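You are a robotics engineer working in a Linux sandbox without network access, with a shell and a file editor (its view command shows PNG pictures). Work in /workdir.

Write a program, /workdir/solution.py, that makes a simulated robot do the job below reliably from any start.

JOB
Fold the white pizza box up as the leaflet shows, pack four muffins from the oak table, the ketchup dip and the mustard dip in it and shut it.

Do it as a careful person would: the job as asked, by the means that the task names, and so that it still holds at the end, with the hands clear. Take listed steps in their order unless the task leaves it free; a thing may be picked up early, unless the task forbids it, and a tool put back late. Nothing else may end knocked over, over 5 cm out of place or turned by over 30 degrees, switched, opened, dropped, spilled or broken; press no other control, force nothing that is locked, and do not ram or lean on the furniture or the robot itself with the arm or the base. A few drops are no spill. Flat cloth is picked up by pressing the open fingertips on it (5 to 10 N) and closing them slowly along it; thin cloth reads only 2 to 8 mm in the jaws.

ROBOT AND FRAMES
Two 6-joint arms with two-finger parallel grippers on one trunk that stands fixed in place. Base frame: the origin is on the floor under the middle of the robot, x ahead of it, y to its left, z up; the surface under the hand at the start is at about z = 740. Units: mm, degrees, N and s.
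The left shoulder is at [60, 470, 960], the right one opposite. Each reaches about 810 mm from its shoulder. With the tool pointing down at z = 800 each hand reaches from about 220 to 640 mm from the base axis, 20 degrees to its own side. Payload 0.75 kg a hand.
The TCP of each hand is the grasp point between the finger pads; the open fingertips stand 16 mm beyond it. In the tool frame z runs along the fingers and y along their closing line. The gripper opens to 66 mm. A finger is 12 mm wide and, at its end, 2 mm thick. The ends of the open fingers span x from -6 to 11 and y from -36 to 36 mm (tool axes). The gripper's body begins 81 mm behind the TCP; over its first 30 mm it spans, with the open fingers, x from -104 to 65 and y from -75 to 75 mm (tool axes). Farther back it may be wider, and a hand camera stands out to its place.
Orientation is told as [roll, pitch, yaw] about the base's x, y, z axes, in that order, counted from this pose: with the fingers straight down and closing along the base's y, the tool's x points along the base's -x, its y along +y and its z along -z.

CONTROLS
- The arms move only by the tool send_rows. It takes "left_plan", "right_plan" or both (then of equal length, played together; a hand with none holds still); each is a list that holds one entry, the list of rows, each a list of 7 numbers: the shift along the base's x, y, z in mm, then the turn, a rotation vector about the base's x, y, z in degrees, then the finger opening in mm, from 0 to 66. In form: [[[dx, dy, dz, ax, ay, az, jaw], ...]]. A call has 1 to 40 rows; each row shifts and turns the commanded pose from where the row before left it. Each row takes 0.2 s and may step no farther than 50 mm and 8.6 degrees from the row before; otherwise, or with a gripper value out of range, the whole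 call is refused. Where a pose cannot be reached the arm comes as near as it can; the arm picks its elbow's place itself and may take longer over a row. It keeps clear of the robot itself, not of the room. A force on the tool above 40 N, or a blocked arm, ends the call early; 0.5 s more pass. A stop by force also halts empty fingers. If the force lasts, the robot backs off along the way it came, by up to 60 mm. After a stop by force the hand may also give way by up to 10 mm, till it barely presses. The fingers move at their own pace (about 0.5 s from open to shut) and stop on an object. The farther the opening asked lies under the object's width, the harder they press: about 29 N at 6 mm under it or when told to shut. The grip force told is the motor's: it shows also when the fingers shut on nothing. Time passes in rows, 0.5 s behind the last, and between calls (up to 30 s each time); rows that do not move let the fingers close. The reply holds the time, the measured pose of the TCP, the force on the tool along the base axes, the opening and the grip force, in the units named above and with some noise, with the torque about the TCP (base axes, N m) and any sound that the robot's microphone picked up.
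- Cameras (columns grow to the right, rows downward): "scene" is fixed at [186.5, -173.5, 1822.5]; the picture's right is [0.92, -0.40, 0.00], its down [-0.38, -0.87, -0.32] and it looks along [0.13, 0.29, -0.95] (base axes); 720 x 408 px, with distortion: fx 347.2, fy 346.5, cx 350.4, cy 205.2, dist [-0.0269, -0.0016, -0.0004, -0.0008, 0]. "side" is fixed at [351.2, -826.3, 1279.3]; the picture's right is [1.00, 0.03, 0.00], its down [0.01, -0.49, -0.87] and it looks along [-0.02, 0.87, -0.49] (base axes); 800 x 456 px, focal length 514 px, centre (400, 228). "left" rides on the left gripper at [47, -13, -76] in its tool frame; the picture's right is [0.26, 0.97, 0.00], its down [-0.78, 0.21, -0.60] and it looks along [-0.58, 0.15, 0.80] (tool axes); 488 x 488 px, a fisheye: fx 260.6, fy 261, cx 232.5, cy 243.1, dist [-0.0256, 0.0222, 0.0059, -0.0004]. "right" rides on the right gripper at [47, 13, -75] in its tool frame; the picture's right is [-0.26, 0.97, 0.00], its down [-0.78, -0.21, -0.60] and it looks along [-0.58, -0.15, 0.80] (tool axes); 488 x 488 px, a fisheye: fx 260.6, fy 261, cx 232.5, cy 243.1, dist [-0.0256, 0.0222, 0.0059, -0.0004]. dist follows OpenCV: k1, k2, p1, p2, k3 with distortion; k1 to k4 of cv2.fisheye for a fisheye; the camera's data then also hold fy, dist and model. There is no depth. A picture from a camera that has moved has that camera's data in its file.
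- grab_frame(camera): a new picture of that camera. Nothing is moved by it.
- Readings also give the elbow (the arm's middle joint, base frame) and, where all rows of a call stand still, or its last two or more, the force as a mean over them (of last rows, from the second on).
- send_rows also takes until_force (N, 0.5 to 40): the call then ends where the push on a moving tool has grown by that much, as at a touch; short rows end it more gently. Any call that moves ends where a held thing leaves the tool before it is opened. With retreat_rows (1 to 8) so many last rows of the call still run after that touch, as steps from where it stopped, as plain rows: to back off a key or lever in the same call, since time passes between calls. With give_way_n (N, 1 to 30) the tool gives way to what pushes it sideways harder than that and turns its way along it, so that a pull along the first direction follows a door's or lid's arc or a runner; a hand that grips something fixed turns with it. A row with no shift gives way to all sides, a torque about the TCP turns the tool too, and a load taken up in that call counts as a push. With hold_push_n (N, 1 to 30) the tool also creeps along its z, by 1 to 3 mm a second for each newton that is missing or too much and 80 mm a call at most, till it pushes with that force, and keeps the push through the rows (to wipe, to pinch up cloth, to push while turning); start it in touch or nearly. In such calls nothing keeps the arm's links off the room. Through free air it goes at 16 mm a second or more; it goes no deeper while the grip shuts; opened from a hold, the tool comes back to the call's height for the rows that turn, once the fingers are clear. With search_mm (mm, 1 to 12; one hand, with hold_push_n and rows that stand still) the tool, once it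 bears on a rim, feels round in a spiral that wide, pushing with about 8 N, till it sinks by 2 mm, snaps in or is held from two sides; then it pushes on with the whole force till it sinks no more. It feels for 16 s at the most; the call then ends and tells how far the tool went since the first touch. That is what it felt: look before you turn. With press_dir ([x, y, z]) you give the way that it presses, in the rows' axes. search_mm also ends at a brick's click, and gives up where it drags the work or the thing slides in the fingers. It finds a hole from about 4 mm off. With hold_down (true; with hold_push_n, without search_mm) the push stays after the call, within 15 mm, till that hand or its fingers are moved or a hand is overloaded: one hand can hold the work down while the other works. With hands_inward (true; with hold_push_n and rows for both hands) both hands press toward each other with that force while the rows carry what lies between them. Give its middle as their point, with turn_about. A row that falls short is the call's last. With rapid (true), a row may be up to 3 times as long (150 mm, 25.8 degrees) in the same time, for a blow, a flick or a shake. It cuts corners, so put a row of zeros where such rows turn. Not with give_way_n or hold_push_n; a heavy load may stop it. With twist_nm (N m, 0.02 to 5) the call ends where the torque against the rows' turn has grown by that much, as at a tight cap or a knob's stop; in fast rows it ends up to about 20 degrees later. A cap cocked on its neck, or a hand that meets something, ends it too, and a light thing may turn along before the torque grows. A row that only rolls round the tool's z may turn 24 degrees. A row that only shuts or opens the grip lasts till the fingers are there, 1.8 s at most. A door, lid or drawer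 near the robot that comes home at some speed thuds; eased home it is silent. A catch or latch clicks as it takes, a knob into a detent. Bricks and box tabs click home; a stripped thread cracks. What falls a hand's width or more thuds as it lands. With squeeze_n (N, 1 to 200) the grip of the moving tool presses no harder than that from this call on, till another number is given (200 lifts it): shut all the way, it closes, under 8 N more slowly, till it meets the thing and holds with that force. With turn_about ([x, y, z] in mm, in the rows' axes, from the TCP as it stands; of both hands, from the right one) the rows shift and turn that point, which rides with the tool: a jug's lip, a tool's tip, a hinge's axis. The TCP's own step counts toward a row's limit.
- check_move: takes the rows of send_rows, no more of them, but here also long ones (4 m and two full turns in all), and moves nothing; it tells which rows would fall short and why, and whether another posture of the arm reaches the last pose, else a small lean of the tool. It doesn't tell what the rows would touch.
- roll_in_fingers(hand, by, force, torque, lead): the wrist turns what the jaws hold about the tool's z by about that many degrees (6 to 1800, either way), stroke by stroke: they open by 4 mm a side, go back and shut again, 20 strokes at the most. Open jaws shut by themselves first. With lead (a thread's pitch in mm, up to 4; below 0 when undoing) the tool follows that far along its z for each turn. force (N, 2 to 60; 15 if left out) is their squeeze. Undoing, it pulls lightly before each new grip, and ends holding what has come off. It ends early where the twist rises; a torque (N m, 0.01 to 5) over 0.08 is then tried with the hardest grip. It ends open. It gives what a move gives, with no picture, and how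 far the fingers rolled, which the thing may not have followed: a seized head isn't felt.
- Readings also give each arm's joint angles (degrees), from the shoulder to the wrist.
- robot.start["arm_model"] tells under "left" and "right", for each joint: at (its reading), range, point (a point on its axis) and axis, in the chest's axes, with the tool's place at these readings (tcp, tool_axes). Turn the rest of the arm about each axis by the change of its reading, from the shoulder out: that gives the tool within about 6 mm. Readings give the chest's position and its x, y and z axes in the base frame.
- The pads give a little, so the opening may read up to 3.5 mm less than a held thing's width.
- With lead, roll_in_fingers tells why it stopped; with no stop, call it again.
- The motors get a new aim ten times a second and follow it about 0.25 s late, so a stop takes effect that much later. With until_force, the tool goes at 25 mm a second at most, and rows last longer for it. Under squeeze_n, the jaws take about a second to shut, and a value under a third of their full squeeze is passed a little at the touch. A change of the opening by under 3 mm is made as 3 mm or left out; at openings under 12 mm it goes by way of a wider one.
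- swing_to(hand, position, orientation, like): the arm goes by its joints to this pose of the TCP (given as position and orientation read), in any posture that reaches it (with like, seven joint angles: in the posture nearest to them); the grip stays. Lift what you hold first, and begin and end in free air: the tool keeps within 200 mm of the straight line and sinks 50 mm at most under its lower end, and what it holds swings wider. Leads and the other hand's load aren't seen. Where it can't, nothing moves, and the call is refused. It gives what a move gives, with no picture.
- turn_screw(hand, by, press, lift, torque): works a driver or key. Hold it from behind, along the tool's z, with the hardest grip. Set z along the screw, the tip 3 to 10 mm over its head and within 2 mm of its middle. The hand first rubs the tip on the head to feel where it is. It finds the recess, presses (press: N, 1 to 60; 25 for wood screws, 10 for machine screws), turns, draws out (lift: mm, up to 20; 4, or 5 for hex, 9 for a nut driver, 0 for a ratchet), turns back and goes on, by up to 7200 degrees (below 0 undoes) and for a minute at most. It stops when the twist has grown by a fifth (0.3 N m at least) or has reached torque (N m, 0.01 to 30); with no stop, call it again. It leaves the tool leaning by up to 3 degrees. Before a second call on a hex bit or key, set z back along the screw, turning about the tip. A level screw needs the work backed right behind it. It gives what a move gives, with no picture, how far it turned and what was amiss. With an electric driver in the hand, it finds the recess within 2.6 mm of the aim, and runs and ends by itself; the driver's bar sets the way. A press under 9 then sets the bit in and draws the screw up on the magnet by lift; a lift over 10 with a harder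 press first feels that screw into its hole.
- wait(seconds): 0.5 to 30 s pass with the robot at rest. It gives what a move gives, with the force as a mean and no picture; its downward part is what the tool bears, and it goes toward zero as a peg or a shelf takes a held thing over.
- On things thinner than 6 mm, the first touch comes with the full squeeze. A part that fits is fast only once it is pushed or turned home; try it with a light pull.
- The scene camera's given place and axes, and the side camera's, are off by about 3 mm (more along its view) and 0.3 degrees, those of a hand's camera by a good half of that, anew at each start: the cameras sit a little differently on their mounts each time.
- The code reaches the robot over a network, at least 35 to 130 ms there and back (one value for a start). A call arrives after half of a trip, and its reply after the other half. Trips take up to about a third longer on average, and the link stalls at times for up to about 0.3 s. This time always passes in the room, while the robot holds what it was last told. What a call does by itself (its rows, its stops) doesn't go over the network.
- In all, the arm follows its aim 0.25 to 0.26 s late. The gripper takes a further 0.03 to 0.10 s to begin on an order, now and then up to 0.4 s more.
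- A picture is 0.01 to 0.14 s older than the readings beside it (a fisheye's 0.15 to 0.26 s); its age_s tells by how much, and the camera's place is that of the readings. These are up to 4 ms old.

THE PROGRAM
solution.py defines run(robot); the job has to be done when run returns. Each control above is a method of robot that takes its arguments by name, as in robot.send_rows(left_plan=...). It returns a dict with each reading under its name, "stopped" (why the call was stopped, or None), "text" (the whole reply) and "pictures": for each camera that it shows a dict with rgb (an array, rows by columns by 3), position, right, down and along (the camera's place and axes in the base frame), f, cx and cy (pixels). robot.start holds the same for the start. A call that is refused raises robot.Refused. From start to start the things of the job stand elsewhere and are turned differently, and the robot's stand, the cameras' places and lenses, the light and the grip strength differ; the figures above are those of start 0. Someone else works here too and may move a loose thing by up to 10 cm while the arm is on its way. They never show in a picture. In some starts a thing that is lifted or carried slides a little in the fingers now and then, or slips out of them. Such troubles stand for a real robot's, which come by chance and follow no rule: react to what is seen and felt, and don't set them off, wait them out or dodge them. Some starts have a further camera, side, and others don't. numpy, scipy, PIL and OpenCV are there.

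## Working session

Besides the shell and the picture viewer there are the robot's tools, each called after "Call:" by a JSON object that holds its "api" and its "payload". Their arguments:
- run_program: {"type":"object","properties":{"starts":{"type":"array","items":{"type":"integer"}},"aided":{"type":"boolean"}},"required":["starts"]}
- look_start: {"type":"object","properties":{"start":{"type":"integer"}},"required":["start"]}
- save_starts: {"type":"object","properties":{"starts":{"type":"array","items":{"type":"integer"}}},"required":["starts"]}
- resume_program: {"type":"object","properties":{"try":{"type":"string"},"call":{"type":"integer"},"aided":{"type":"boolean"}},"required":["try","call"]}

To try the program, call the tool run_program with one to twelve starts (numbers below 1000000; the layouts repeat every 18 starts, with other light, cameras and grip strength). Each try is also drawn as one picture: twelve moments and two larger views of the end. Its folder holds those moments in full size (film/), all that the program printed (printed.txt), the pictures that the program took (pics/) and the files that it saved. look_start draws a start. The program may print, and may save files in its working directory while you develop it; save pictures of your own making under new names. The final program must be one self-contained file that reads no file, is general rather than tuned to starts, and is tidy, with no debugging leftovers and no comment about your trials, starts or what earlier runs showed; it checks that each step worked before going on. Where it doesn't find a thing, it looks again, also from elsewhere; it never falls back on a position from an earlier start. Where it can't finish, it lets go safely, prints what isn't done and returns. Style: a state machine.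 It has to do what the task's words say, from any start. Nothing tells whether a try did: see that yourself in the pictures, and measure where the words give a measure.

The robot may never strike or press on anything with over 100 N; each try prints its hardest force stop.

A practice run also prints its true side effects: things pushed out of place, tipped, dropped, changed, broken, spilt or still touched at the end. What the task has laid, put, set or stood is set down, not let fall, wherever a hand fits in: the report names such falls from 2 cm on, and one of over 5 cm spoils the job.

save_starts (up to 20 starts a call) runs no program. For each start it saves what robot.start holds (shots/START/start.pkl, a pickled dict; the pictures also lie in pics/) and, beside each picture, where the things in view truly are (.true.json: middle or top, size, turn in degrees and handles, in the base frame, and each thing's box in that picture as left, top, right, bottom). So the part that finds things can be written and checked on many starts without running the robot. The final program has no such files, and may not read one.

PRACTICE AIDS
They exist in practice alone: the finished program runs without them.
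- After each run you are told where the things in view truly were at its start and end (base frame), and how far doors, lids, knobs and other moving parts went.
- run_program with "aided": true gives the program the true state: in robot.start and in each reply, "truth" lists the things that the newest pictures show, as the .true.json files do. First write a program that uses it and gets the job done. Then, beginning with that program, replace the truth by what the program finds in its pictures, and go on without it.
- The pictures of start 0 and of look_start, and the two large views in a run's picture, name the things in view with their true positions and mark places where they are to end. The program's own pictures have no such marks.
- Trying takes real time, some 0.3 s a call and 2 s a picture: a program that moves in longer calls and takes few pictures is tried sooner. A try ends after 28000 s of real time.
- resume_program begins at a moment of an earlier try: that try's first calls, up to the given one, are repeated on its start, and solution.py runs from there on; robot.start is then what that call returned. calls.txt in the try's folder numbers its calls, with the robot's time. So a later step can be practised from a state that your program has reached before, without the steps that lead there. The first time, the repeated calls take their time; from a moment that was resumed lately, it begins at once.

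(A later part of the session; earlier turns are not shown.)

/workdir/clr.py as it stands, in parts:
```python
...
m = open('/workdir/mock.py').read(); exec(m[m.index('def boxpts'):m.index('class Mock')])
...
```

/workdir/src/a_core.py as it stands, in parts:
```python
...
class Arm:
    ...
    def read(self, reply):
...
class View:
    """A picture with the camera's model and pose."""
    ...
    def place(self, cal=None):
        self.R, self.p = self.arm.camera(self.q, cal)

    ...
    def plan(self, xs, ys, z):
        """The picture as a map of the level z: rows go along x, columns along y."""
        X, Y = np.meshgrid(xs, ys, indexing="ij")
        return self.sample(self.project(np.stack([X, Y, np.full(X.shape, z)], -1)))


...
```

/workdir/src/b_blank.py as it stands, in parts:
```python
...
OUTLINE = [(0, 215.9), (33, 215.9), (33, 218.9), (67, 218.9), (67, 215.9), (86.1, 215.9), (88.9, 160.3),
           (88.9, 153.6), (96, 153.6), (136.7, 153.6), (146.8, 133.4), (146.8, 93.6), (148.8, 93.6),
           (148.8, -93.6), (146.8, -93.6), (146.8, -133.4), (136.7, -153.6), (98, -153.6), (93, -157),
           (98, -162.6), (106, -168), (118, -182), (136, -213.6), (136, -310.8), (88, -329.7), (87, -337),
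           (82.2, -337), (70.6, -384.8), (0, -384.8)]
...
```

```bash
cd /workdir; cat src/y_exp.py; cat mock.py
```

```text
class X:
    def __init__(s, robot):
        s.rig, s.pose = restore(robot); s.L, s.R = s.rig.arms; s.up = {}
    def G(s, arm, keys, speed=100, tag=None, **o):
        r = go(s.rig, s.pose, {arm: keys}, speed, **o)
        if tag or r: show(s.rig, s.pose, tag, arm)
    def truth(s):
        for c, y, t in boxtruth(s.rig.reply): s.pose = vec(c[0] + 2.4, c[1] - 0.7, y % 360 - 180)
    def refit(s, *arms, use=None):
        if not s.rig.robot.__class__.__name__ == 'Mock':
            s.pose, n = fit_flat([s.rig.look(a) for a in arms], s.pose, use); say('fit', s.pose, n, boxtruth(s.rig.reply))
    def hold(s, arm, x, y, lean=27, f=25, jaw=50, high=90, cam=1):
        T = tool(vec(0, arm.sign * sind(lean), -cosd(lean)), (1, 0, 0), (0, -arm.sign * cam, 0)); z = 1.2 + 5.5 * sind(lean)
        s.G(arm, [((x, y, high), T, jaw), ((x, y, z + 6), T, jaw)], 150); s.G(arm, [((x, y, z), T, jaw), ((x, y, z), T, jaw, (0, 0, -f))], 20)
        s.up[arm] = [((x, y, z), T, jaw), ((x, y, high), T, jaw)]
    def release(s, arm, to=None):
        s.G(arm, s.up[arm] + ([(to, *s.up[arm][0][1:])] if to else []), 120)
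    def lift(s, arm, c, F=19, top=35, log=False, high=85, gap=7, press=28):
        d = c.depth; other = s.L if arm is s.R else s.R; h = s.up[other][0]
        def both(keys, speed, tag):
            go(s.rig, s.pose, {arm: keys, other: [(*h, -0.45 * k[3] * (1, 1, 0) - press * UP) for k in keys]}, speed)
            if tag: show(s.rig, s.pose, tag, arm, *([other] if log else []))
        s.G(arm, [c.pad(d + gap, high, 5, 50), c.pad(d + gap, 4, 5, 50)], 150)
        s.G(arm, [c.pad(d + gap, -3, 5, 50), c.pad(d + gap, -3, 5, 50, 0, -4)], 15)
        both([c.pad(d, -3, 5, 50, 3, -4), c.pad(d, -3, 5, 50, F, -5)], 15, log and 'in')
        both([c.pad(d * cosd(a), d * sind(a) - 3, 5, 50, F * cosd(a) + 3 * sind(a), min(a - 3, 3) * cosd(a) - F * sind(a)) for a in (1, 2, 4, 6, 8, 10, 12, 15, 18, 21, *range(25, top + 1, 5))], 30, 'lifted')
        both([c.pad(d * cosd(top), d * sind(top) - 8, 5, 50, 3), c.pad(d + 8, d * sind(top) - 12, 5, 50)], 40, log and 'free')
    def over(s, arm, c, top, tilt, force=3):
        s.G(arm, [c.pad(c.depth + 8, -1, tilt, 60)], 60)
        s.G(arm, [c.at(a, tilt, np.interp(a, (80, 100), (60, 30)), force) for a in range(10, top + 1, 5)] + [c.at(top, tilt, 30, 7)], 50, 'over'); s.rig.wait(20); show(s.rig, s.pose, 'held')
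        s.G(arm, [c.at(a, tilt, 30, 0) for a in range(top, 90, -10)] + [c.pad(22, 50, tilt, 50), c.pad(30, 90, tilt, 50)], 80, 'free')
    def ear(s, arm, sx, sy, top, back, lean=(0, 0), r=43, z=35):
        def key(e, jaw, z=z, off=0):
            u = vec(-sx * sind(e), sy * cosd(e), 0); n = vec(sx * cosd(e), sy * sind(e), 0)
            d = vec(*lean, -1); d = d - (d @ n) * n
            return (vec(sx * 91.5, sy * 93.3, z) + r * u + off * n, tool(d, n, sx * u), jaw)
        s.G(arm, [key(0, 60, 95, 10), key(0, 60, z, 10)], 120)
        s.G(arm, [key(0, 20, z, 2), key(0, 6), key(0, 0), key(0, 0), key(0, 0)], 50)
        s.G(arm, [key(e, 0) for e in range(10, 91, 10)], 80)
        s.G(arm, [key(e, 0) for e in (*range(100, top, 10), top, top)], 80); s.rig.wait(20); show(s.rig, s.pose, 'held')
        s.G(arm, [key(e, 0) for e in (*range(top, back, -10), back)] + [key(back, 15), key(back, 30), key(back, 30, 95)], 80, 'free')
    def chain(s, arm, sy, y, z, tilt, jaw, fy=0, fz=0, x=0, cam=-1):
        out = vec(0, sy, 0); n = out * cosd(tilt) - UP * sind(tilt)
        T = tool(-out * sind(tilt) - UP * cosd(tilt), n, (cam, 0, 0))
        return (vec(x, sy * y, z + 1) - n * jaw / 2, T, jaw, fz * UP - fy * out)
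    def pin(s, arm, x, y, lean=35, f=20, high=100):
        T = tool(vec(0, arm.sign * sind(lean), -cosd(lean)), (0, 1, 0), (-1, 0, 0)); z = 2
        s.G(arm, [((x, y, high), T, 0), ((x, y, z + 6), T, 0)], 150); s.G(arm, [((x, y, z), T, 0), ((x, y, z), T, 0, (0, 0, -f))], 20)
        s.up[arm] = [((x, y, z), T, 0), ((x, y, high), T, 0)]
    def rise(s, arm, dz=100, jaw=None, to=None):
        p, R = arm.pose(arm.aim); p = local(s.pose, p); R = rz(s.pose[2]).T @ R; jaw = arm.jaw if jaw is None else jaw
        s.G(arm, [(p, R, jaw), (p + dz * UP, R, jaw)] + ([(to, R, jaw)] if to else []), 120)
    def front(x):
        L, R = x.L, x.R
        c = lambda *a, **k: x.chain(L, 1, *a, **k)
        x.G(L, [c(223, 4, 5, 60)], 100)
        x.G(L, [c(223, -3, 5, 60), c(223, -3, 5, 60, 0, -4)], 15)
        F = 10; d = 119.3
        x.G(L, [c(216, -3, 5, 60, 3, -4), c(216, -3, 5, 60, F, -5)], 15)
        x.G(L, [c(96.6 + d * cosd(a), d * sind(a) - 3, 5, 60, F, min(2 * a - 3, 1) - F * sind(a)) for a in (0.5, 1, 2, 3, 5, 7, 9, 12, 15, 18)], 30, 'lifted')
        x.G(L, [c(205, 38, 20, 66, 4), c(195, 40, 35, 66, 2), c(180, 40, 40, 66, 1), c(160, 40, 40, 66, 1), c(140, 42, 35, 66, 1), c(120, 45, 25, 66, 2), c(105, 45, 12, 66, 3), c(98, 45, 5, 66, 3)], 40, 'up')
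    def roll(x):
        L, R = x.L, x.R
        c = lambda *a, **k: x.chain(L, 1, *a, **k)
        def ci(y, z, tilt, jaw, **k): return c(y + jaw * cosd(tilt), z - jaw * sind(tilt), tilt, jaw, **k)
        x.G(L, [c(130, 45, 25, 66), c(180, 55, 30, 66), ci(200, 85, 30, 55), ci(200, 72, 28, 55)], 80)
        x.G(L, [ci(160, 80, 28, 55, fy=1), ci(125, 92, 28, 55, fy=1), ci(99, 98, 28, 55, fy=2)], 50)
        arc = lambda b, jaw=55: ci(94 - 42 * sind(b) + 3 * cosd(b), 58 + 42 * cosd(b) + 2 * sind(b), 28, jaw, fy=3 * cosd(b), fz=-5 * sind(b))
        x.G(L, [arc(b) for b in (15, 30, 45, 60, 72)], 40)
        x.G(L, [ci(60, 66, 28, 46, fz=-5), ci(60, 58, 25, 44, fz=-5), ci(60, 48, 20, 42, fz=-5)], 15)
        x.G(L, [ci(61, 36, 12, 39, fz=-5), ci(61, 20, 3, 38, fz=-3), ci(61, 3, 0, 38, fz=-1)], 15, 'down')
        x.G(L, [ci(70, 3, 0, 28), ci(80, 3, 0, 16), ci(88.5, 3, 0, 6), ci(93, 3, 0, 0), ci(93, 3, 0, 0)], 10, 'pinch')
    def tipkey(s, arm, y, z, lean, fy=0, fz=0, x=0, jaw=0, cam=-1):
        return (vec(x, y, z), tool(vec(0, arm.sign * sind(lean), -cosd(lean)), (0, cosd(lean), arm.sign * sind(lean)), (cam, 0, 0)), jaw, vec(0, fy, fz))
    def rim(s, f=20, lean=20, jaw=56, cam=1):
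        T = tool(vec(0, -sind(lean), -cosd(lean)), (1, 0, 0), (0, cam, 0)); p = vec(0, 93.3 - 5 * cosd(lean), 58 + 5.5 * sind(lean))
        s.G(s.L, [(p + 40 * UP, T, jaw), (p + 6 * UP, T, jaw)], 150); s.G(s.L, [(p, T, jaw), (p, T, jaw, (0, 0, -f))], 20, 'rim')
        s.up[s.L] = [(p, T, jaw), (p + 50 * UP, T, jaw)]
    def wallkey(s, beta=0, jaw=0, z=25, cam=-1):
        T = rx(-beta); pivot = vec(0, 98, -3)
        return (pivot + T @ (vec(0, 93.3, z) - pivot), T @ tool(-UP, (0, 1, 0), (cam, 0, 0)), jaw)
    def wing(x, s, e, top=150, back=88, tau=25, d=146, w=39, hold=20):
        def key(a, jaw, out=0):
            u = vec(0, -cosd(e), sind(e)); n = vec(0, sind(e), cosd(e)); Xs = vec(s, 0, 0)
            rad = Xs * cosd(a) + n * sind(a); nn = n * cosd(a) - Xs * sind(a)
            z = -u * cosd(tau) - rad * sind(tau)
            return (vec(86.8 * s, -96.6, -1.5) + (56.8 + d) * u + w * rad - out * z, tool(z, nn, rad), jaw)
        R = x.R
        k = key(0, 60, 80); x.rig.swing(R, place(x.pose, k[0]), rz(x.pose[2]) @ k[1])
        x.G(R, [key(0, 60, 50), key(0, 60)], 120, 'at')
        x.G(R, [key(0, 20), key(0, 6), key(0, 0), key(0, 0), key(0, 0)], 50, 'grip')
        x.G(R, [key(a, 0) for a in range(10, 91, 10)], 80, '90')
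        x.G(R, [key(a, 0) for a in (*range(100, top, 10), top, top)], 80, 'top'); x.rig.wait(hold); show(x.rig, x.pose, 'held'); snap(x.rig, 'side')
        x.G(R, [key(a, 0) for a in (*range(top, back, -10), back)] + [key(back, 15), key(back, 30), key(back, 30, 90)], 80, 'free')
    def shift(x, to):
        x.pose = vec(*to); x.G(x.L, [x.wallkey()] * 2, 50, 'shift'); x.truth()
    def flap(x, e, top=110, back=62, low=15, hold=5, f0=-13, cam=-1):
        def key(f, jaw, out=0, e=None):
            e = np.interp(f, (0, 90), (E, low)) if e is None else e
            H = vec(0, -96.6 - 240.2 * cosd(e), 240.2 * sind(e) - 1.5); u = vec(0, -cosd(e + f), sind(e + f))
            return (H + (26 + out) * u, tool(-u, np.cross(u, (1, 0, 0)), (cam, 0, 0)), jaw)
        R = x.R; E = e
        k = key(f0, 60, 70); x.rig.swing(R, place(x.pose, k[0]), rz(x.pose[2]) @ k[1])
        x.G(R, [key(f0, 60, 30), key(f0, 60)], 120, 'at')
        x.G(R, [key(f0, 20), key(f0, 6), key(f0, 0), key(f0, 0), key(f0, 0)], 50, 'grip')
        x.G(R, [key(a, 0) for a in (*range(0, top, 10), top, top)], 80, 'top'); x.rig.wait(hold); show(x.rig, x.pose, 'held'); snap(x.rig, 'side')
        x.G(R, [key(a, 0, e=np.interp(a, (back, top), (E, low))) for a in (*range(top, back, -10), back)] + [key(back, 15, e=E), key(back, 40, e=E), key(back, 40, 60, e=E)], 80, 'free')
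    def cup(x, eps, jaw=66, lean=50, d=None, f=0):
        c = vec(0, cosd(lean), sind(lean))
        if d is None: d = (jaw * cosd(lean) - 2 + 2.5 * sind(eps)) / cosd(eps)
        A = vec(0, -96.6, 55.3) + d * vec(0, cosd(eps), sind(eps)) + 2.5 * vec(0, -sind(eps), cosd(eps))
        p = A - c * jaw / 2
        return x.tipkey(x.R, p[1], p[2], lean, f * sind(eps), -f * cosd(eps), jaw=jaw)
    def peg(x, y, z, lean=60, fy=0, fz=0, jaw=50):
        return (vec(0, y, z), tool(vec(0, -sind(lean), -cosd(lean)), (1, 0, 0), UP), jaw, vec(0, fy, fz))
    def onflap(x, eps, f, s=24, force=3):
        H = vec(0, -96.6 + 183.4 * cosd(eps), 55.3 + 183.4 * sind(eps)); u = vec(0, cosd(eps - f), sind(eps - f)); n = vec(0, -u[2], u[1])
        p = H + s * u + 3.5 * n
        return x.peg(p[1], p[2], 60, -force * n[1], -force * n[2])
"""Dry run: python3 mock.py  (runs solution.py against ideal kinematics, reports clearances)."""
import sys, pickle, base64, os, numpy as np
from scipy.spatial import cKDTree
from scipy.spatial.transform import Rotation
os.makedirs('tmp/mock', exist_ok=True); src = open('solution.py').read(); os.chdir('tmp/mock')
G = {}; exec(compile(src, 'solution.py', 'exec'), G); globals().update({k: v for k, v in G.items() if not k.startswith('__')})
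def boxpts(lo, hi, d=8):
    g = np.stack(np.meshgrid(*[np.linspace(a, b, int((b - a) / d) + 2) for a, b in zip(lo, hi)]), -1).reshape(-1, 3)
    return g[((g == lo) | (g == hi)).any(1)]
def hand(width, sign):
    P = [boxpts((-33, -76, -108), (35, 76, -78)), boxpts((40, 13 * sign - 18, -100), (66, 13 * sign + 18, -72)), boxpts((-108, -23, -145), (-30, 23, -100)), boxpts((-30, -30, -230), (30, 30, -108))]
    P = [p - TIP for p in P]
    for s in (1, -1):
        for part in finger_parts(width, s):
            a, b = np.triu_indices(len(part), 1); t = np.linspace(0, 1, 12)[:, None, None]
            P.append((part[a] * t + part[b] * (1 - t)).reshape(-1, 3))
    return np.concatenate(P)
class Mock:
    class Refused(Exception): pass
    def __init__(s):
        s.pose0, ds = pickle.loads(base64.b64decode(G['STATE']))[:2]
        s.arms = {}
        for d in ds:
            a = Arm.__new__(Arm); a.__dict__.update(d); s.arms[a.name] = a
        s.t = 0; s.n = 0; s.rig = None; s.worst = {}
    def reply(s):
        r = dict(time_s=s.t, stopped=None, text='', truth=[], pictures={})
        for a in s.rig.arms:
            p, R = a.links(a.aim)[2:]
            r.update({a.name + '_position': p - R @ TIP, a.name + '_orientation': Rotation.from_matrix(R @ DOWN).as_euler('xyz', degrees=True), a.name + '_joint angles': np.insert(a.aim, 2, 0), a.name + '_width': a.jaw, a.name + '_force': np.zeros(3), a.name + '_ft_torque': np.zeros(3), a.name + '_finger_force': 0})
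        return r
    def send_rows(s, **k): s.t += 0.5 + 0.2 * len([v for n, v in k.items() if n.endswith('plan')][0][0]); s.n += 1; return s.reply()
    def swing_to(s, **k): s.t += 3; s.n += 1; return s.reply()
    def wait(s, seconds):
        s.rig = sys._getframe(1).f_locals['self']; s.t += seconds; s.n += 1; return s.reply()
    def grab_frame(s, camera): return dict(truth=[])
M = Mock()
_play = Rig.play
def play(rig, aims, **o):
    worst = dict(hands=999, table=999, platform=999); j5 = []
    for k in range(len(next(iter(aims.values())))):
        C = []
        for a in rig.arms:
            q, jaw = aims[a][k][:2] if a in aims else (a.aim, a.jaw)
            p, R = a.pose(q); e, w = a.links(q)[:2]
            H = hand(jaw, a.sign); P = H @ R.T + p; C.append(P); j5.append(q[4])
            worst['table'] = min(worst['table'], P[H[:, 2] < -20, 2].min() - 740)
            worst['platform'] = min(worst['platform'], np.hypot(np.maximum(P[:, 0] - 145, 0), np.maximum(P[:, 2] - 830, 0)).min())
        worst['hands'] = min(worst['hands'], cKDTree(C[0]).query(C[1])[0].min())
    bad = {k: round(v, 1) for k, v in worst.items() if v < dict(hands=25, table=5, platform=15)[k]}
    if min(j5) < 12 or max(j5) > 116: bad['j5'] = (round(min(j5)), round(max(j5)))
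    if bad: print('call', M.n, 'line', [f.f_lineno for f in (sys._getframe(i) for i in range(2, len(__import__('inspect').stack()) - 1))], bad)
    return _play(rig, aims, **o)
Rig.play = play
G['run'](M); print('ok', M.n, 'calls', round(M.t), 's')
```

```bash
cd /workdir; ls runs | tr '\n' ' '; for r in 042 045 048 051 052 054 056 058 059 060; do echo "=== $r"; sed -n '/^def run/,$p' runs/${r}_start4/solution.py | grep -v '^STATE' | cut -c1-330; done
```

```text
002_start0 003_start12 004_start0 005_start12 005_start4 006_start12 007_start12 008_start12 009_start12 009_start3 010_start12 011_start12 012_start12 013_start12 014_start12 015_start12 016_start12 017_start12 018_start12 019_start12 020_start12 021_start12 022_start4 023_start4 024_start4 025_start4 026_start4 027_start4 028_start4 029_start4 030_start4 031_start4 032_start4 033_start4 034_start4 035_start4 036_start4 037_start4 038_start4 039_start4 040_start4 041_start4 042_start4 043_start4 044_start4 045_start4 046_start4 047_start4 048_start4 049_start4 050_start4 051_start4 052_start4 053_start4 054_start4 055_start4 056_start4 057_start4 058_start4 059_start4 060_start4 === 042
def run(robot):
    x = X(robot); L, R = x.L, x.R
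    x.G(L, [((125, 150, 110), tool((0, -.4, -1), (1, 0, 0), (0, 1, 0)), 50)])
    x.hold(R, -45, 30)
    x.lift(L, Crease((91.5, 40), (1, 0), 57.3, (0, 1), 27), F=17); x.truth()
    x.over(L, Crease((91.5, 75), (1, 0), 57.3, (0, 1), 30), 145, 10)
    x.release(R, (-125, -40, 90)); x.truth()
    x.hold(L, 35, 10, high=100)
    x.lift(R, Crease((-91.5, 0), (-1, 0), 57.3, (0, -1), 20), F=17, gap=3); x.truth()
    x.over(R, Crease((-91.5, -70), (-1, 0), 57.3, (0, -1), 15), 145, 10)
    x.release(L); x.truth(); x.hold(L, 0, 130)
    x.ear(R, -1, -1, 155, 90); x.truth()
    x.ear(R, 1, -1, 155, 90, lean=(0.1, 0.2))
    x.release(L); x.truth()
    x.hold(R, 0, -175, high=100, jaw=60)
    x.ear(L, -1, 1, 140, 80); x.truth()
    x.ear(L, 1, 1, 140, 80, lean=(0.1, 0)); x.truth()
    x.G(L, [x.chain(L, 1, 225, 100, 5, 60)])
    x.release(R); x.pin(R, 0, -65, f=25); x.truth()
    x.front()
    snap(x.rig, 'side'); keep(x.rig, x.pose)
=== 045
def run(robot):
    x = X(robot); L, R = x.L, x.R
    x.G(L, [((125, 150, 110), tool((0, -.4, -1), (1, 0, 0), (0, 1, 0)), 50)])
    x.hold(R, -45, 30)
    x.lift(L, Crease((91.5, 40), (1, 0), 57.3, (0, 1), 27), F=17); x.truth()
    x.over(L, Crease((91.5, 75), (1, 0), 57.3, (0, 1), 30), 145, 10)
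    x.release(R, (-125, -40, 90)); x.truth()
    x.hold(L, 35, 10, high=100)
    x.lift(R, Crease((-91.5, 0), (-1, 0), 57.3, (0, -1), 20), F=17, gap=3); x.truth()
    x.over(R, Crease((-91.5, -70), (-1, 0), 57.3, (0, -1), 15), 145, 10)
    x.release(L); x.truth(); keep(x.rig, x.pose, 'a'); x.hold(L, 0, 130)
    x.ear(R, -1, -1, 150, 90); x.truth()
    x.ear(R, 1, -1, 150, 90, lean=(0.1, 0.2))
    x.release(L); x.truth()
    x.hold(R, 0, -175, high=100, jaw=60)
    x.ear(L, -1, 1, 148, 88); x.truth()
    x.ear(L, 1, 1, 148, 88, lean=(0.1, 0)); x.truth()
    x.G(L, [x.chain(L, 1, 225, 100, 5, 60)])
    x.release(R); x.pin(R, 0, -65, f=25); x.truth(); keep(x.rig, x.pose, 'b')
    x.front(); keep(x.rig, x.pose, 'c')
    x.roll()
    keep(x.rig, x.pose)
=== 048
def run(robot):
    x = X(robot); L, R = x.L, x.R; x.truth()
    c = lambda *a, **k: x.chain(L, 1, *a, **k)
    def ci(y, z, tilt, jaw, **k): return c(y + jaw * cosd(tilt), z - jaw * sind(tilt), tilt, jaw, **k)
    x.G(L, [c(130, 45, 25, 66), c(180, 55, 30, 66), ci(200, 85, 30, 55), ci(200, 72, 28, 55)], 80, 'out')
    x.G(L, [ci(160, 80, 28, 55, fy=1), ci(125, 92, 28, 55, fy=1), ci(99, 98, 28, 55, fy=2)], 50)
    arc = lambda b, jaw=55: ci(94 - 42 * sind(b) + 3 * cosd(b), 58 + 42 * cosd(b) + 2 * sind(b), 28, jaw, fy=3 * cosd(b), fz=-5 * sind(b))
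    x.G(L, [arc(b) for b in (15, 30, 45, 60, 72)], 40)
    x.G(L, [ci(60, 66, 28, 46, fz=-5), ci(60, 58, 25, 44, fz=-5), ci(60, 48, 20, 42, fz=-5)], 15, 'b105')
    x.G(L, [ci(61, 36, 12, 39, fz=-5), ci(61, 20, 3, 38, fz=-3), ci(61, 2, 0, 38, fz=-1)], 15, 'down')
    x.G(L, [ci(70, 2, 0, 28)], 10, 'touch')
    x.G(L, [ci(80, 2, 0, 16)], 10, 'half')
    x.G(L, [ci(88.5, 2, 0, 6), ci(92, 2, 0, 0), ci(92, 2, 0, 0)], 10, 'pinch'); snap(x.rig, 'side')
    x.G(L, [ci(82, 4, 0, 20), ci(82, 4, 0, 20)], 15, 'open')
    keep(x.rig, x.pose)
=== 051
def run(robot):
    x = X(robot); L, R = x.L, x.R; x.truth()
    c = lambda *a, **k: x.chain(L, 1, *a, **k)
    def m(z, jaw, fz=0): return c(93 + jaw / 2, z, 0, jaw, fz=fz)
    x.roll()
    x.G(L, [m(3, 0)] * 5, 10, 'light', squeeze_n=6)
    x.G(L, [m(0, 0, -6)] * 2, 10, 'drag')
    x.G(L, [m(3, 0)] * 2, 10, 'back')
    x.G(L, [m(3, 20), m(3, 20)], 10, 'open', squeeze_n=200)
    x.rise(L, 85, 24)
    T = tool(-UP, (1, 0, 0), (0, 1, 0))
    x.G(L, [((0, 92, 90), T, 60), ((0, 92, 64), T, 60)], 100, 'above')
    for f in (0, 5, 15):
        x.G(L, [((0, 92, 58), T, 60, (0, 0, -f))], 10, 'press %d' % f)
    x.G(L, [((0, 92, 58), T, 60), ((0, 92, 100), T, 60)], 50, 'free'); snap(x.rig, 'left', 'side')
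    keep(x.rig, x.pose)
=== 052
def run(robot):
    x = X(robot); L, R = x.L, x.R; x.truth()
    say([k for k in x.rig.reply])
    x.rise(L, 85, 24)
    T = tool(-UP, (1, 0, 0), (0, 1, 0)); B = rz(x.pose[2])
    p, Rr = L.pose(L.aim); x.rig.swing(L, p, Rr)
    x.G(L, [((0, 91, 95), T, 60), ((0, 91, 64), T, 60)], 100, 'above')
    for f in (0, 5, 10, 15, 22, 30):
        x.G(L, [((0, 91, 58), T, 60, (0, 0, -f))], 10, 'press %d' % f)
    x.rig.wait(15); show(x.rig, x.pose, 'held', L)
    x.G(L, [((0, 91, 58), T, 60), ((0, 91, 100), T, 60)], 50, 'free'); snap(x.rig, 'left', 'side')
    keep(x.rig, x.pose)
=== 054
def run(robot):
    x = X(robot); L, R = x.L, x.R; x.truth()
    c = lambda *a, **k: x.chain(L, 1, *a, **k)
    def m(z, jaw, fz=0): return c(93.5 + jaw / 2, z, 0, jaw, fz=fz)
    x.G(L, [m(100, 26), m(13, 26)], 100, 'in')
    x.G(L, [m(13, 0)] * 6, 10, 'pinch', squeeze_n=17)
    x.G(L, [m(13, 0, -8)], 10, 'load')
    for z in (11, 9, 7, 5):
        x.G(L, [m(z, 0, -14)], 10, 'down %d' % z)
    x.G(L, [m(5, 0, 0)], 10, 'unload')
    x.G(L, [m(5, 24, 0)] * 2, 10, 'open', squeeze_n=200)
    x.rise(L, 85, 24)
    T = tool(-UP, (1, 0, 0), (0, 1, 0)); B = rz(x.pose[2])
    x.G(L, [((0, 91, 95), T, 60), ((0, 91, 64), T, 60)], 100, 'above')
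    for f in (0, 18):
        x.G(L, [((0, 91, 58), T, 60, (0, 0, -f))], 10, 'press %d' % f)
    x.G(L, [((0, 91, 58), T, 60), ((0, 91, 100), T, 60)], 50, 'free')
    keep(x.rig, x.pose)
=== 056
def run(robot):
    x = X(robot); L, R = x.L, x.R; x.truth()
    k = lambda *a, **kw: x.tipkey(R, *a, **kw); w = x.wallkey
    x.G(L, [w(0, 34, 90), w(0, 34)], 100); x.G(L, [w(0, 0)] * 5, 50, 'grip')
    x.G(R, [k(-65, 2, 35), k(-65, 100, 35), k(-410, 100, 50)], 120)
    p, Rr = R.pose(R.aim); x.rig.swing(R, p, Rr)
    x.G(R, [k(-420, 90, 68)], 100, 'ready')
    x.G(L, [w(b) for b in range(2, 21, 2)], 30, 'tilt'); snap(x.rig, 'side')
    x.G(R, [k(-335, 95, 68)], 60, 'under')
    x.G(L, [w(b) for b in range(18, -1, -2)], 30, 'level'); snap(x.rig, 'side')
    arc = lambda a, r, lean, f=0, fz=0: k(-96.6 - r * cosd(a), r * sind(a) - 1.5, lean, f * cosd(a), fz - f * sind(a))
    x.G(R, [arc(a, r, 68) for a, r in ((30, 260), (40, 260), (50, 260), (60, 256))], 80, '60')
    x.G(R, [k(-195, 205, 68), k(-170, 160, 66), k(-150, 115, 62)], 60, 'slide'); snap(x.rig, 'side')
    x.G(R, [k(-128, 75, 58, 1), k(-112, 52, 55, 2), k(-99, 45, 50, 6)], 40, 'up')
    x.rig.wait(20); show(x.rig, x.pose, 'held', R); snap(x.rig, 'side')
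    x.G(R, [k(-99, 45, 50, 0), k(-120, 42, 60), k(-150, 45, 66), k(-230, 70, 68), k(-330, 110, 68)], 60, 'free'); snap(x.rig, 'side')
    keep(x.rig, x.pose)
=== 058
def run(robot):
    x = X(robot); L, R = x.L, x.R; x.truth()
    k = lambda *a, **kw: x.tipkey(R, *a, **kw)
    x.G(R, [k(-420, 130, 60), k(-420, 230, 60)], 120)
    x.shift((385, 20, -6))
    x.wing(1, 35); snap(x.rig, 'side')
    x.shift((385, 20, 6))
    x.wing(-1, 35); snap(x.rig, 'side')
    keep(x.rig, x.pose)
=== 059
def run(robot):
    x = X(robot); L, R = x.L, x.R; x.truth()
    k = lambda *a, **kw: x.tipkey(R, *a, **kw)
    x.G(L, [(*x.wallkey(), (0, 0, -6))] * 2, 50, 'press')
    x.flap(34); snap(x.rig, 'side')
    x.G(L, [x.wallkey(), x.wallkey(0, 30), x.wallkey(0, 30, 90)], 100, 'let go'); x.truth()
    p = x.peg(130, 110); x.rig.swing(L, place(x.pose, p[0]), rz(x.pose[2]) @ p[1])
    x.G(L, [x.peg(90, 70)], 100); x.G(L, [x.peg(90, 63), x.peg(90, 63, fz=-15)], 20, 'rim')
    x.G(R, [k(-400, 230, 50), k(-380, 100, 68)], 120)
    keep(x.rig, x.pose, 'a')
    arc = lambda a, r, lean: k(-96.6 - r * cosd(a), r * sind(a) - 1.5, lean)
    x.G(R, [arc(a, r, 68) for a, r in ((26, 215), (35, 215), (45, 215), (55, 212), (65, 205), (75, 180), (85, 140))], 80, '85')
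    x.G(R, [x.cup(90, 0, 62, 65), x.cup(80, 40, 55, 62), x.cup(70, 66, 50, 60, 2)], 50, '70')
    for e in (55, 45, 35, 27): x.G(R, [x.cup(e, d=60 if e > 45 else None, f=3)], 30, 'eps %d' % e)
    snap(x.rig, 'side', 'left')
    keep(x.rig, x.pose)
=== 060
def run(robot):
    x = X(robot); L, R = x.L, x.R
    x.G(L, [x.peg(90, 63)], 20, 'unload'); x.truth()
    x.G(L, [x.peg(90, 70), x.peg(150, 75), x.peg(150, 110)], 80, 'out'); x.truth()
    x.G(R, [x.cup(27, f=3), x.cup(20, f=3)], 30, 'eps 20')
    x.G(L, [x.onflap(20, 50, force=0)], 80); x.G(L, [x.onflap(20, f) for f in (62, 70, 80, 90, 100)], 30, 'flap'); snap(x.rig, 'side')
    for e in (16, 13, 10): go(x.rig, x.pose, {L: [x.onflap(e, 100)], R: [x.cup(e, f=4)]}, 20); show(x.rig, x.pose, 'eps %d' % e, L, R)
    snap(x.rig, 'side')
    x.G(L, [x.peg(110, 75), x.peg(110, 110), x.peg(70, 110)], 60, 'off')
    go(x.rig, x.pose, {L: [x.peg(72, 80), x.peg(74, 63, fz=-3), x.peg(74, 63, fz=-8)], R: [x.cup(5, f=3), x.cup(0, f=2), x.cup(0, f=2)]}, 20); show(x.rig, x.pose, 'shut', L, R); snap(x.rig, 'side')
    x.rig.wait(10)
    p = x.cup(0); x.G(R, [p, (p[0] + (0, -60, 60), *p[1:3])], 60, 'R off')
    x.G(L, [x.peg(74, 63), x.peg(100, 130)], 60, 'L off')
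    x.rig.wait(30); show(x.rig, x.pose, 'later'); snap(x.rig, 'side', 'scene')
    keep(x.rig, x.pose)
```

```bash
cd /workdir; cat clr.py; cat t.py; cat tmp/t_items.py; ls shots/4 shots/4/pics; ls runs/060_start4; cat shots/4/pics/*scene*.true.json | head -c 3000
```

```text
"""Clearance helpers: exec after the sources."""
import pickle, sys, glob, os
src = ''.join(open(f).read() for f in sorted(glob.glob('/workdir/src/[a-w]_*.py')))
exec(src)
from scipy.spatial import cKDTree
m = open('/workdir/mock.py').read(); exec(m[m.index('def boxpts'):m.index('class Mock')])
np.set_printoptions(precision=1, suppress=True, linewidth=200)
def ideal():
    out = []
    for d in pickle.load(open('/workdir/runs/037_start4/state.pkl', 'rb'))[1]:
        a = Arm.__new__(Arm); a.__dict__.update(d); a.cal = np.zeros(18); out.append(a)
    return out
def cloud(angles, skip=()):
    out = []
    for n, (_, _, _, poly) in PANELS.items():
        if n in skip: continue
        poly = np.array(poly, np.float32); lo, hi = poly.min(0), poly.max(0)
        g = np.stack(np.meshgrid(*[np.linspace(a, b, int((b - a) / 4) + 2) for a, b in zip(lo, hi)]), -1).reshape(-1, 2)
        g = g[[cv2.pointPolygonTest(poly, (float(x), float(y)), True) > -0.5 for x, y in g]]
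        out.append(folded(n, angles, np.c_[g, np.full(len(g), -1.5)]))
    return np.concatenate(out)
def hp(arm, key): return hand(key[2], arm.sign) @ key[1].T + key[0]
def gap(A, B): return round(float(cKDTree(A).query(B)[0].min()), 1)
def q_of(arm, key, pose): 
    return arm.joints(place(pose, key[0]), rz(pose[2]) @ key[1])
def chain(sy, y, z, tilt, jaw, x=0, cam=-1):
    out = vec(0, sy, 0); n = out * cosd(tilt) - UP * sind(tilt)
    return (vec(x, sy * y, z + 1) - n * jaw / 2, tool(-out * sind(tilt) - UP * cosd(tilt), n, (cam, 0, 0)), jaw)
L, R = ideal()
import json,glob,os
for s in range(18):
    th={}
    for f in glob.glob(f'shots/{s}/pics/*.true.json'):
        for t in json.load(open(f))['things']:
            if 'centre' in t and 'moves' not in t: th[(t['name'],tuple(t['centre'][:2]))]=t
    box=[t for k,t in th.items() if k[0]=='white pizza box'][0]
    print(s,'side' if os.path.exists(f'shots/{s}/pics/000_side.png') else '    ',[int(v) for v in box['centre'][:2]],int((box['yaw'])%360-180),' '.join(f"{k[0][:4]}({int(k[1][0])},{int(k[1][1])})" for k in sorted(th) if k[0]!='white pizza box'))
exec(open('/workdir/clr.py').read()); import json, time
miss = fp = n = 0; errs = {}; scores = {}
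for s in range(36):
    st = pickle.load(open(f'/workdir/shots/{s}/start.pkl', 'rb'))
    allt = {}
    for f in glob.glob(f'/workdir/shots/{s}/pics/*.true.json'):
        for t in json.load(open(f))['things']:
            if t['name'] == 'muffin' or 'dip' in t['name']: allt[tuple(t['centre'][:2])] = t['name'].split()[0]
    for cam in ('scene', 'left', 'right', 'side'):
        if cam not in st['pictures']: continue
        v = View(st['pictures'][cam], Arm(cam, st) if cam in HANDS else None)
        t0 = time.time(); got = find_items(v, (150, -750), (850, 650)); dt = time.time() - t0
        tol = 45 if cam in HANDS else 20
        for k, p, sc in got:
            d = {c: np.hypot(*(p - c)) for c in allt}; c = min(d, key=d.get)
            if d[c] > tol or allt[c] != k: fp += 1; print(s, cam, 'FALSE', k, p, round(sc, 1), allt[c], round(d[c]))
            else: errs.setdefault(cam, []).append(d[c]); scores.setdefault((cam, k), []).append(sc)
        for t in json.load(open(f'/workdir/shots/{s}/pics/000_{cam}.true.json'))['things']:
            if (t['name'] == 'muffin' or 'dip' in t['name']) and not any(np.hypot(*(p - t['centre'][:2])) < tol for k, p, sc in got) and 'box' in t:
                l, tp, r, b = t['box']; im = cv2.cvtColor(np.asarray(st['pictures'][cam]['rgb']), cv2.COLOR_RGB2BGR); w = int(max(r - l, b - tp) * 1.8)
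                c = cv2.resize(cv2.getRectSubPix(im, (w, w), ((l + r) / 2, (tp + b) / 2)), (60, 60)); cv2.putText(c, f'{s}{cam[:2]}', (0, 9), 0, 0.35, (0, 255, 255))
                if cam != 'side': errs.setdefault('miss', []).append(c)
M = errs.pop('miss'); M += [M[0] * 0] * (-len(M) % 20); cv2.imwrite('/workdir/tmp/m.png', np.vstack([np.hstack(M[i:i + 20]) for i in range(0, len(M), 20)]))
print(dt, {k: (len(v), np.percentile(v, [50, 95]).round(1)) for k, v in errs.items()}, {k: np.percentile(v, [0, 10, 50]).round(1) for k, v in scores.items()})
shots/4:
pics
start.pkl

shots/4/pics:
000_left.json
000_left.png
000_left.true.json
000_right.json
000_right.png
000_right.true.json
000_scene.json
000_scene.png
000_scene.true.json
000_side.json
000_side.png
000_side.true.json
calls.txt
film
film.png
log.txt
pics
printed.txt
solution.py
state.pkl
{"time_s": 0.0, "things": [{"name": "white pizza box", "centre": [400.0, 115.0, 741.0], "size": [183.0, 193.0, 3.0], "yaw": 175.0, "tilt": 0, "foot_top_z": [740.0, 743.0], "box": [304, 140, 379, 211]}, {"name": "muffin", "centre": [606.0, 378.0, 756.0], "size": [48.0, 48.0, 32.0], "yaw": 129.0, "tilt": 0, "foot_top_z": [740.0, 772.0], "box": [263, 91, 277, 105]}, {"name": "white pizza box inside", "top": [400.0, 113.0, 743.0], "size": [156.0, 156.0], "yaw": 175.0}, {"name": "muffin", "centre": [495.0, 370.0, 756.0], "size": [48.0, 48.0, 32.0], "yaw": 60.0, "tilt": 0, "foot_top_z": [740.0, 772.0], "box": [258, 124, 274, 139]}, {"name": "muffin", "centre": [330.0, 407.0, 756.0], "size": [48.0, 48.0, 32.0], "yaw": -29.0, "tilt": 0, "foot_top_z": [740.0, 772.0], "box": [236, 173, 252, 189]}, {"name": "muffin", "centre": [416.0, 418.0, 756.0], "size": [48.0, 48.0, 32.0], "yaw": 14.0, "tilt": 0, "foot_top_z": [740.0, 772.0], "box": [243, 157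, 253, 161]}, {"name": "ketchup dip", "centre": [380.0, -469.0, 755.0], "size": [51.0, 51.0, 31.0], "yaw": 65.0, "tilt": 0, "foot_top_z": [740.0, 771.0], "box": [522, 202, 541, 219]}, {"name": "mustard dip", "centre": [643.0, -231.0, 755.0], "size": [51.0, 51.0, 31.0], "yaw": -150.0, "tilt": 0, "foot_top_z": [740.0, 771.0], "box": [455, 107, 473, 125]}, {"name": "white pizza box inner wall", "centre": [417.0, 303.0, 741.0], "handles": [[418.0, 323.0, 741.0]], "moves": "turns", "axis": [1.0, -0.09, 0.0], "pivot": [414.0, 275.0, 741.0], "now": -0.0, "shut_open": [90.0, 0.0], "box": [268, 133, 300, 190]}, {"name": "white pizza box wall top", "centre": [414.0, 271.0, 741.0], "moves": "turns", "axis": [1.0, -0.09, 0.0], "pivot": [414.0, 268.0, 741.0], "now": -0.0, "shut_open": [90.0, 0.0], "box": [285, 137, 302, 190]}, {"name": "white pizza box front wall", "centre": [411.0, 240.0, 741.0], "moves": "turns", "axis": [1.0, -0.09, 0.0], "pivot": [409.0, 211.0, 741.0], "now": -0.0, "shut_open": [90.0, 0.0], "box": [286, 136, 320, 196]}, {"name": "white pizza box right front ear", "centre": [291.0, 247.0, 741.0], "handles": [[298.0, 269.0, 741.0]], "moves": "turns", "axis": [1.0, -0.09, 0.0], "pivot": [288.0, 218.0, 741.0], "now": -0.0, "shut_open": [90.0, 0.0], "box": [282, 192, 305, 213]}, {"name": "white pizza box right back ear", "centre": [270.0, 3.0, 741.0], "handles": [[272.0, -20.0, 741.0]], "moves": "turns", "axis": [-1.0, 0.09, 0.0], "pivot": [272.0, 32.0, 741.0], "now": 0.0, "shut_open": [90.0, 0.0], "box": [360, 212, 383, 231]}, {"name": "white pizza box right lid wing", "centre": [270.0, -124.0, 741.0], "handles": [[250.0, -136.0, 741.0]], "moves": "turns", "axis": [0.09, 1.0, 0.0], "pivot": [292.0, -122.0, 741.0], "now": 0.0, "shut_open": [90.0, 0.0], "box": [386, 215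, 432, 243]}, {"name": "white pizza box left front ear", "centre": [530.0, 227.0, 741.0], "handles": [[521.0, 250.0, 741.0]], "moves": "turns", "axis": [1.0, -0.09, 0.0], "pivot": [529.0, 197.0, 741.0], "now": -0.0, "shut_open": [90.0, 0.0], "box": 
```

View /workdir/start0/pics/000_side.png

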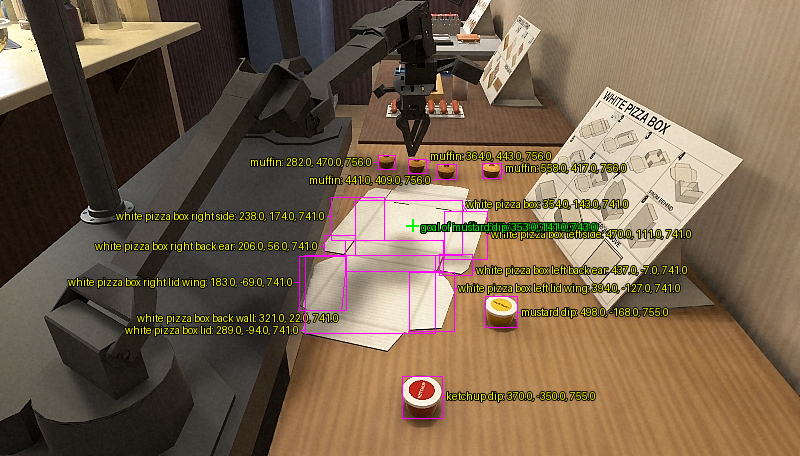

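```bash
cd /workdir; python3 t.py; cat runs/060_start4/calls.txt | tail -3; cat runs/060_start4/printed.txt | head; python3 - <<'P'
import pickle
st=pickle.load(open('shots/4/start.pkl','rb'))
print({k:type(v).__name__ for k,v in st.items()})
print({k:(v if k!='rgb' else None) for k,v in st['pictures']['left'].items()})
P
```

```text
0 side [354, 143] -15 ketc(370,-350) muff(282,470) muff(364,443) muff(441,409) muff(558,417) must(498,-168)
1 side [326, -14] -11 ketc(595,-409) muff(260,289) muff(348,310) muff(420,300) muff(493,322) must(434,-567)
2 side [343, 114] 35 ketc(343,-387) muff(276,454) muff(357,425) muff(529,298) muff(530,465) must(521,-446)
3 side [397, -93] -12 ketc(576,-496) muff(251,236) muff(253,158) muff(428,232) muff(563,242) must(487,-502)
4 side [400, 115] -5 ketc(380,-469) muff(330,407) muff(416,418) muff(495,370) muff(606,378) must(643,-231)
5 side [401, -60] 2 ketc(584,-420) muff(322,257) muff(404,212) muff(407,297) muff(663,143) must(389,-519)
6 side [452, -42] 23 ketc(466,-539) muff(320,248) muff(406,318) muff(491,292) muff(605,174) must(361,-521)
7 side [427, 12] -10 ketc(508,-447) muff(313,298) muff(414,299) muff(497,316) muff(667,250) must(554,-552)
8 side [405, -1] -40 ketc(500,-440) muff(242,238) muff(349,233) muff(445,265) muff(549,245) must(482,-595)
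9 side [429, 92] -4 ketc(501,-332) muff(238,367) muff(368,365) muff(442,392) muff(571,343) must(326,-380)
10 side [347, 45] 29 ketc(316,-349) muff(268,350) muff(364,424) muff(393,314) muff(618,333) must(390,-469)
11 side [459, -15] 10 ketc(300,-363) muff(301,244) muff(381,267) muff(497,273) muff(684,236) must(444,-500)
12 side [385, 121] 16 ketc(334,-292) muff(299,394) muff(393,402) muff(571,278) muff(573,392) must(317,-419)
13 side [332, 71] -21 ketc(346,-394) muff(257,330) muff(331,352) muff(426,337) muff(538,335) must(468,-444)
14 side [373, -10] 12 ketc(244,-380) muff(285,335) muff(302,253) muff(389,353) muff(585,283) must(349,-485)
15 side [422, -30] 7 ketc(619,-491) muff(367,313) muff(457,275) muff(585,175) muff(662,255) must(541,-443)
16 side [460, 38] -8 ketc(356,-483) muff(256,363) muff(265,222) muff(419,312) muff(617,272) must(440,-423)
17 side [457, 71] 0 ketc(364,-384) muff(312,313) muff(404,383) muff(494,354) muff(704,323) must(603,-382)
227 751.2 s wait
228 751.3 s grab_frame
229 751.4 s grab_frame
{'stopped': 'NoneType', 'text': 'str', 'time_s': 'float', 'left_position': 'list', 'left_orientation': 'list', 'left_force': 'list', 'left_ft_torque': 'list', 'left_width': 'float', 'left_finger_force': 'float', 'left_joint angles': 'list', 'left_elbow': 'list', 'right_position': 'list', 'right_orientation': 'list', 'right_force': 'list', 'right_ft_torque': 'list', 'right_width': 'float', 'right_finger_force': 'float', 'right_joint angles': 'list', 'right_elbow': 'list', 'chest position': 'list', 'chest axes': 'list', 'pictures': 'dict', 'arm_model': 'dict'}
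{'position': array([ 311.5,  314.3, 1085. ]), 'right': array([-0.2548,  0.967 ,  0.0058]), 'down': array([0.7795, 0.2018, 0.593 ]), 'along': array([ 0.5722,  0.1557, -0.8052]), 'f': 260.6, 'cx': 232.5, 'cy': 243.1, 'fy': 261.0, 'dist': array([-0.0256,  0.0222,  0.0059, -0.0004]), 'model': 'fisheye', 'age_s': 0.204, 'rgb': None}
```

```bash
cd /workdir; python3 - <<'P'
exec(open('/workdir/clr.py').read())
ims=[]
for s in range(18):
    st = pickle.load(open(f'/workdir/shots/{s}/start.pkl', 'rb'))
    v=View(st['pictures']['scene'])
    xs=np.arange(850,100,-3.0); ys=np.arange(700,-750,-3.0)
    rgb,seen=v.plan(xs,ys,740)
    im=np.ascontiguousarray(rgb[...,::-1].astype(np.uint8))
    cv2.putText(im,str(s),(2,14),0,0.5,(0,255,255),1)
    pts=place((390,20,0),np.c_[np.array(OUTLINE+[(-x,y) for x,y in OUTLINE[::-1]]),np.zeros(2*len(OUTLINE))])
    cv2.polylines(im,[np.c_[(700-pts[:,1])/3,(850-pts[:,0])/3].astype(np.int32)],True,(255,0,0),1)
    ims.append(im)
cv2.imwrite('tmp/m.png',np.vstack([np.hstack(ims[i:i+3]) for i in range(0,18,3)]))
P
```

```text
(no output)
```

View /workdir/tmp/m.png

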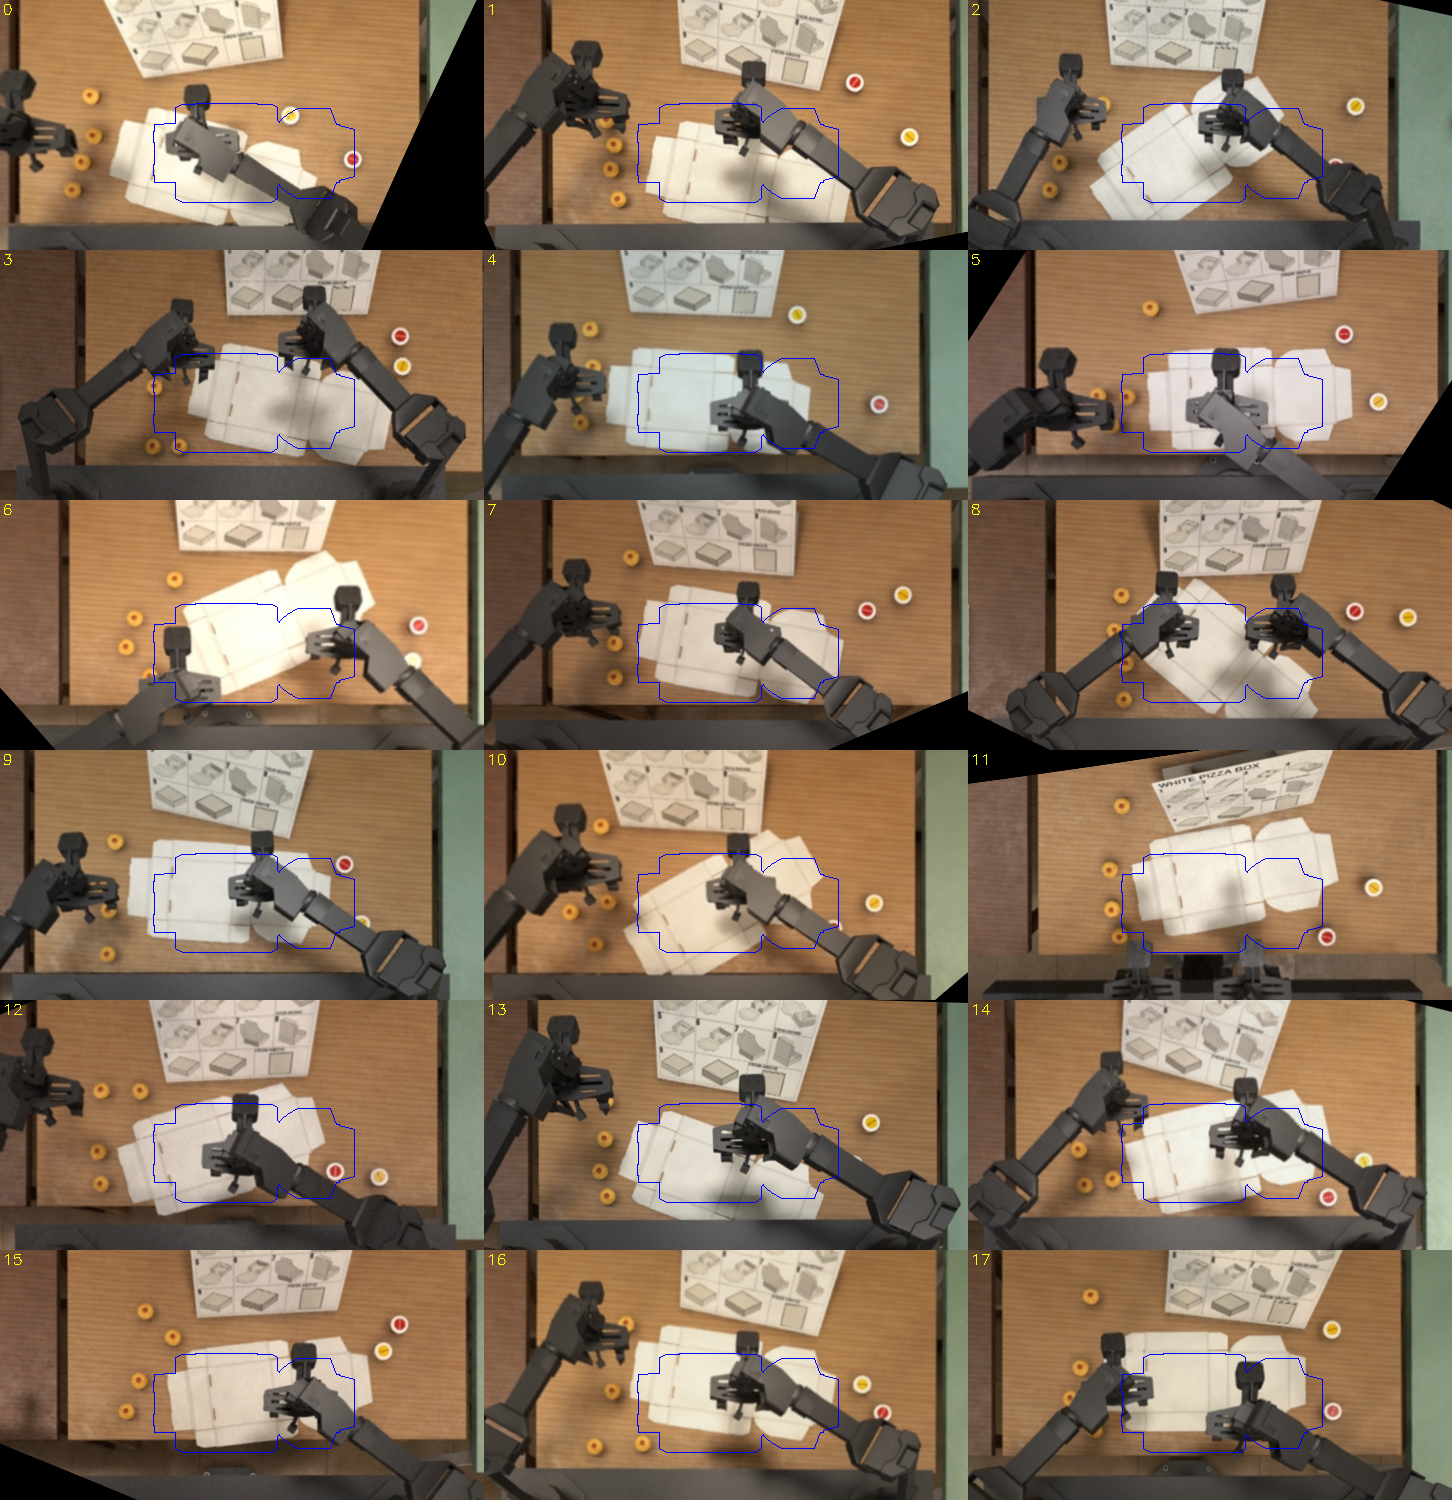

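```bash
cd /workdir; ls runs/05[29]_start4/pics runs/060_start4/pics runs/04[0-5]_start4/pics | grep -v json | tr '\n' ' '; python3 - <<'P'
import cv2,glob,numpy as np
fs=[sorted(glob.glob('runs/052_start4/pics/*left.png'))[-1],sorted(glob.glob('runs/059_start4/pics/*left.png'))[-1],sorted(glob.glob('runs/022_start4/pics/*left.png'))[2]]
print(fs)
cv2.imwrite('tmp/m.png',np.hstack([cv2.imread(f) for f in fs]))
P
```

```text
runs/040_start4/pics: 089_side.png 103_side.png  runs/041_start4/pics: 089_side.png  runs/042_start4/pics: 051_right.png 131_side.png  runs/043_start4/pics: 132_side.png 137_side.png 140_side.png 142_side.png 147_side.png 149_left.png  runs/044_start4/pics: 133_side.png 139_side.png 142_side.png 147_side.png 149_left.png  runs/045_start4/pics: 051_right.png 143_side.png 146_side.png 150_side.png 152_left.png  runs/052_start4/pics: 186_left.png 188_side.png  runs/059_start4/pics: 238_side.png 246_side.png 248_side.png 261_side.png 262_left.png  runs/060_start4/pics: 264_left.png 271_side.png 275_side.png 278_side.png 284_side.png 285_scene.png ['runs/052_start4/pics/186_left.png', 'runs/059_start4/pics/262_left.png', 'runs/022_start4/pics/008_left.png']
```

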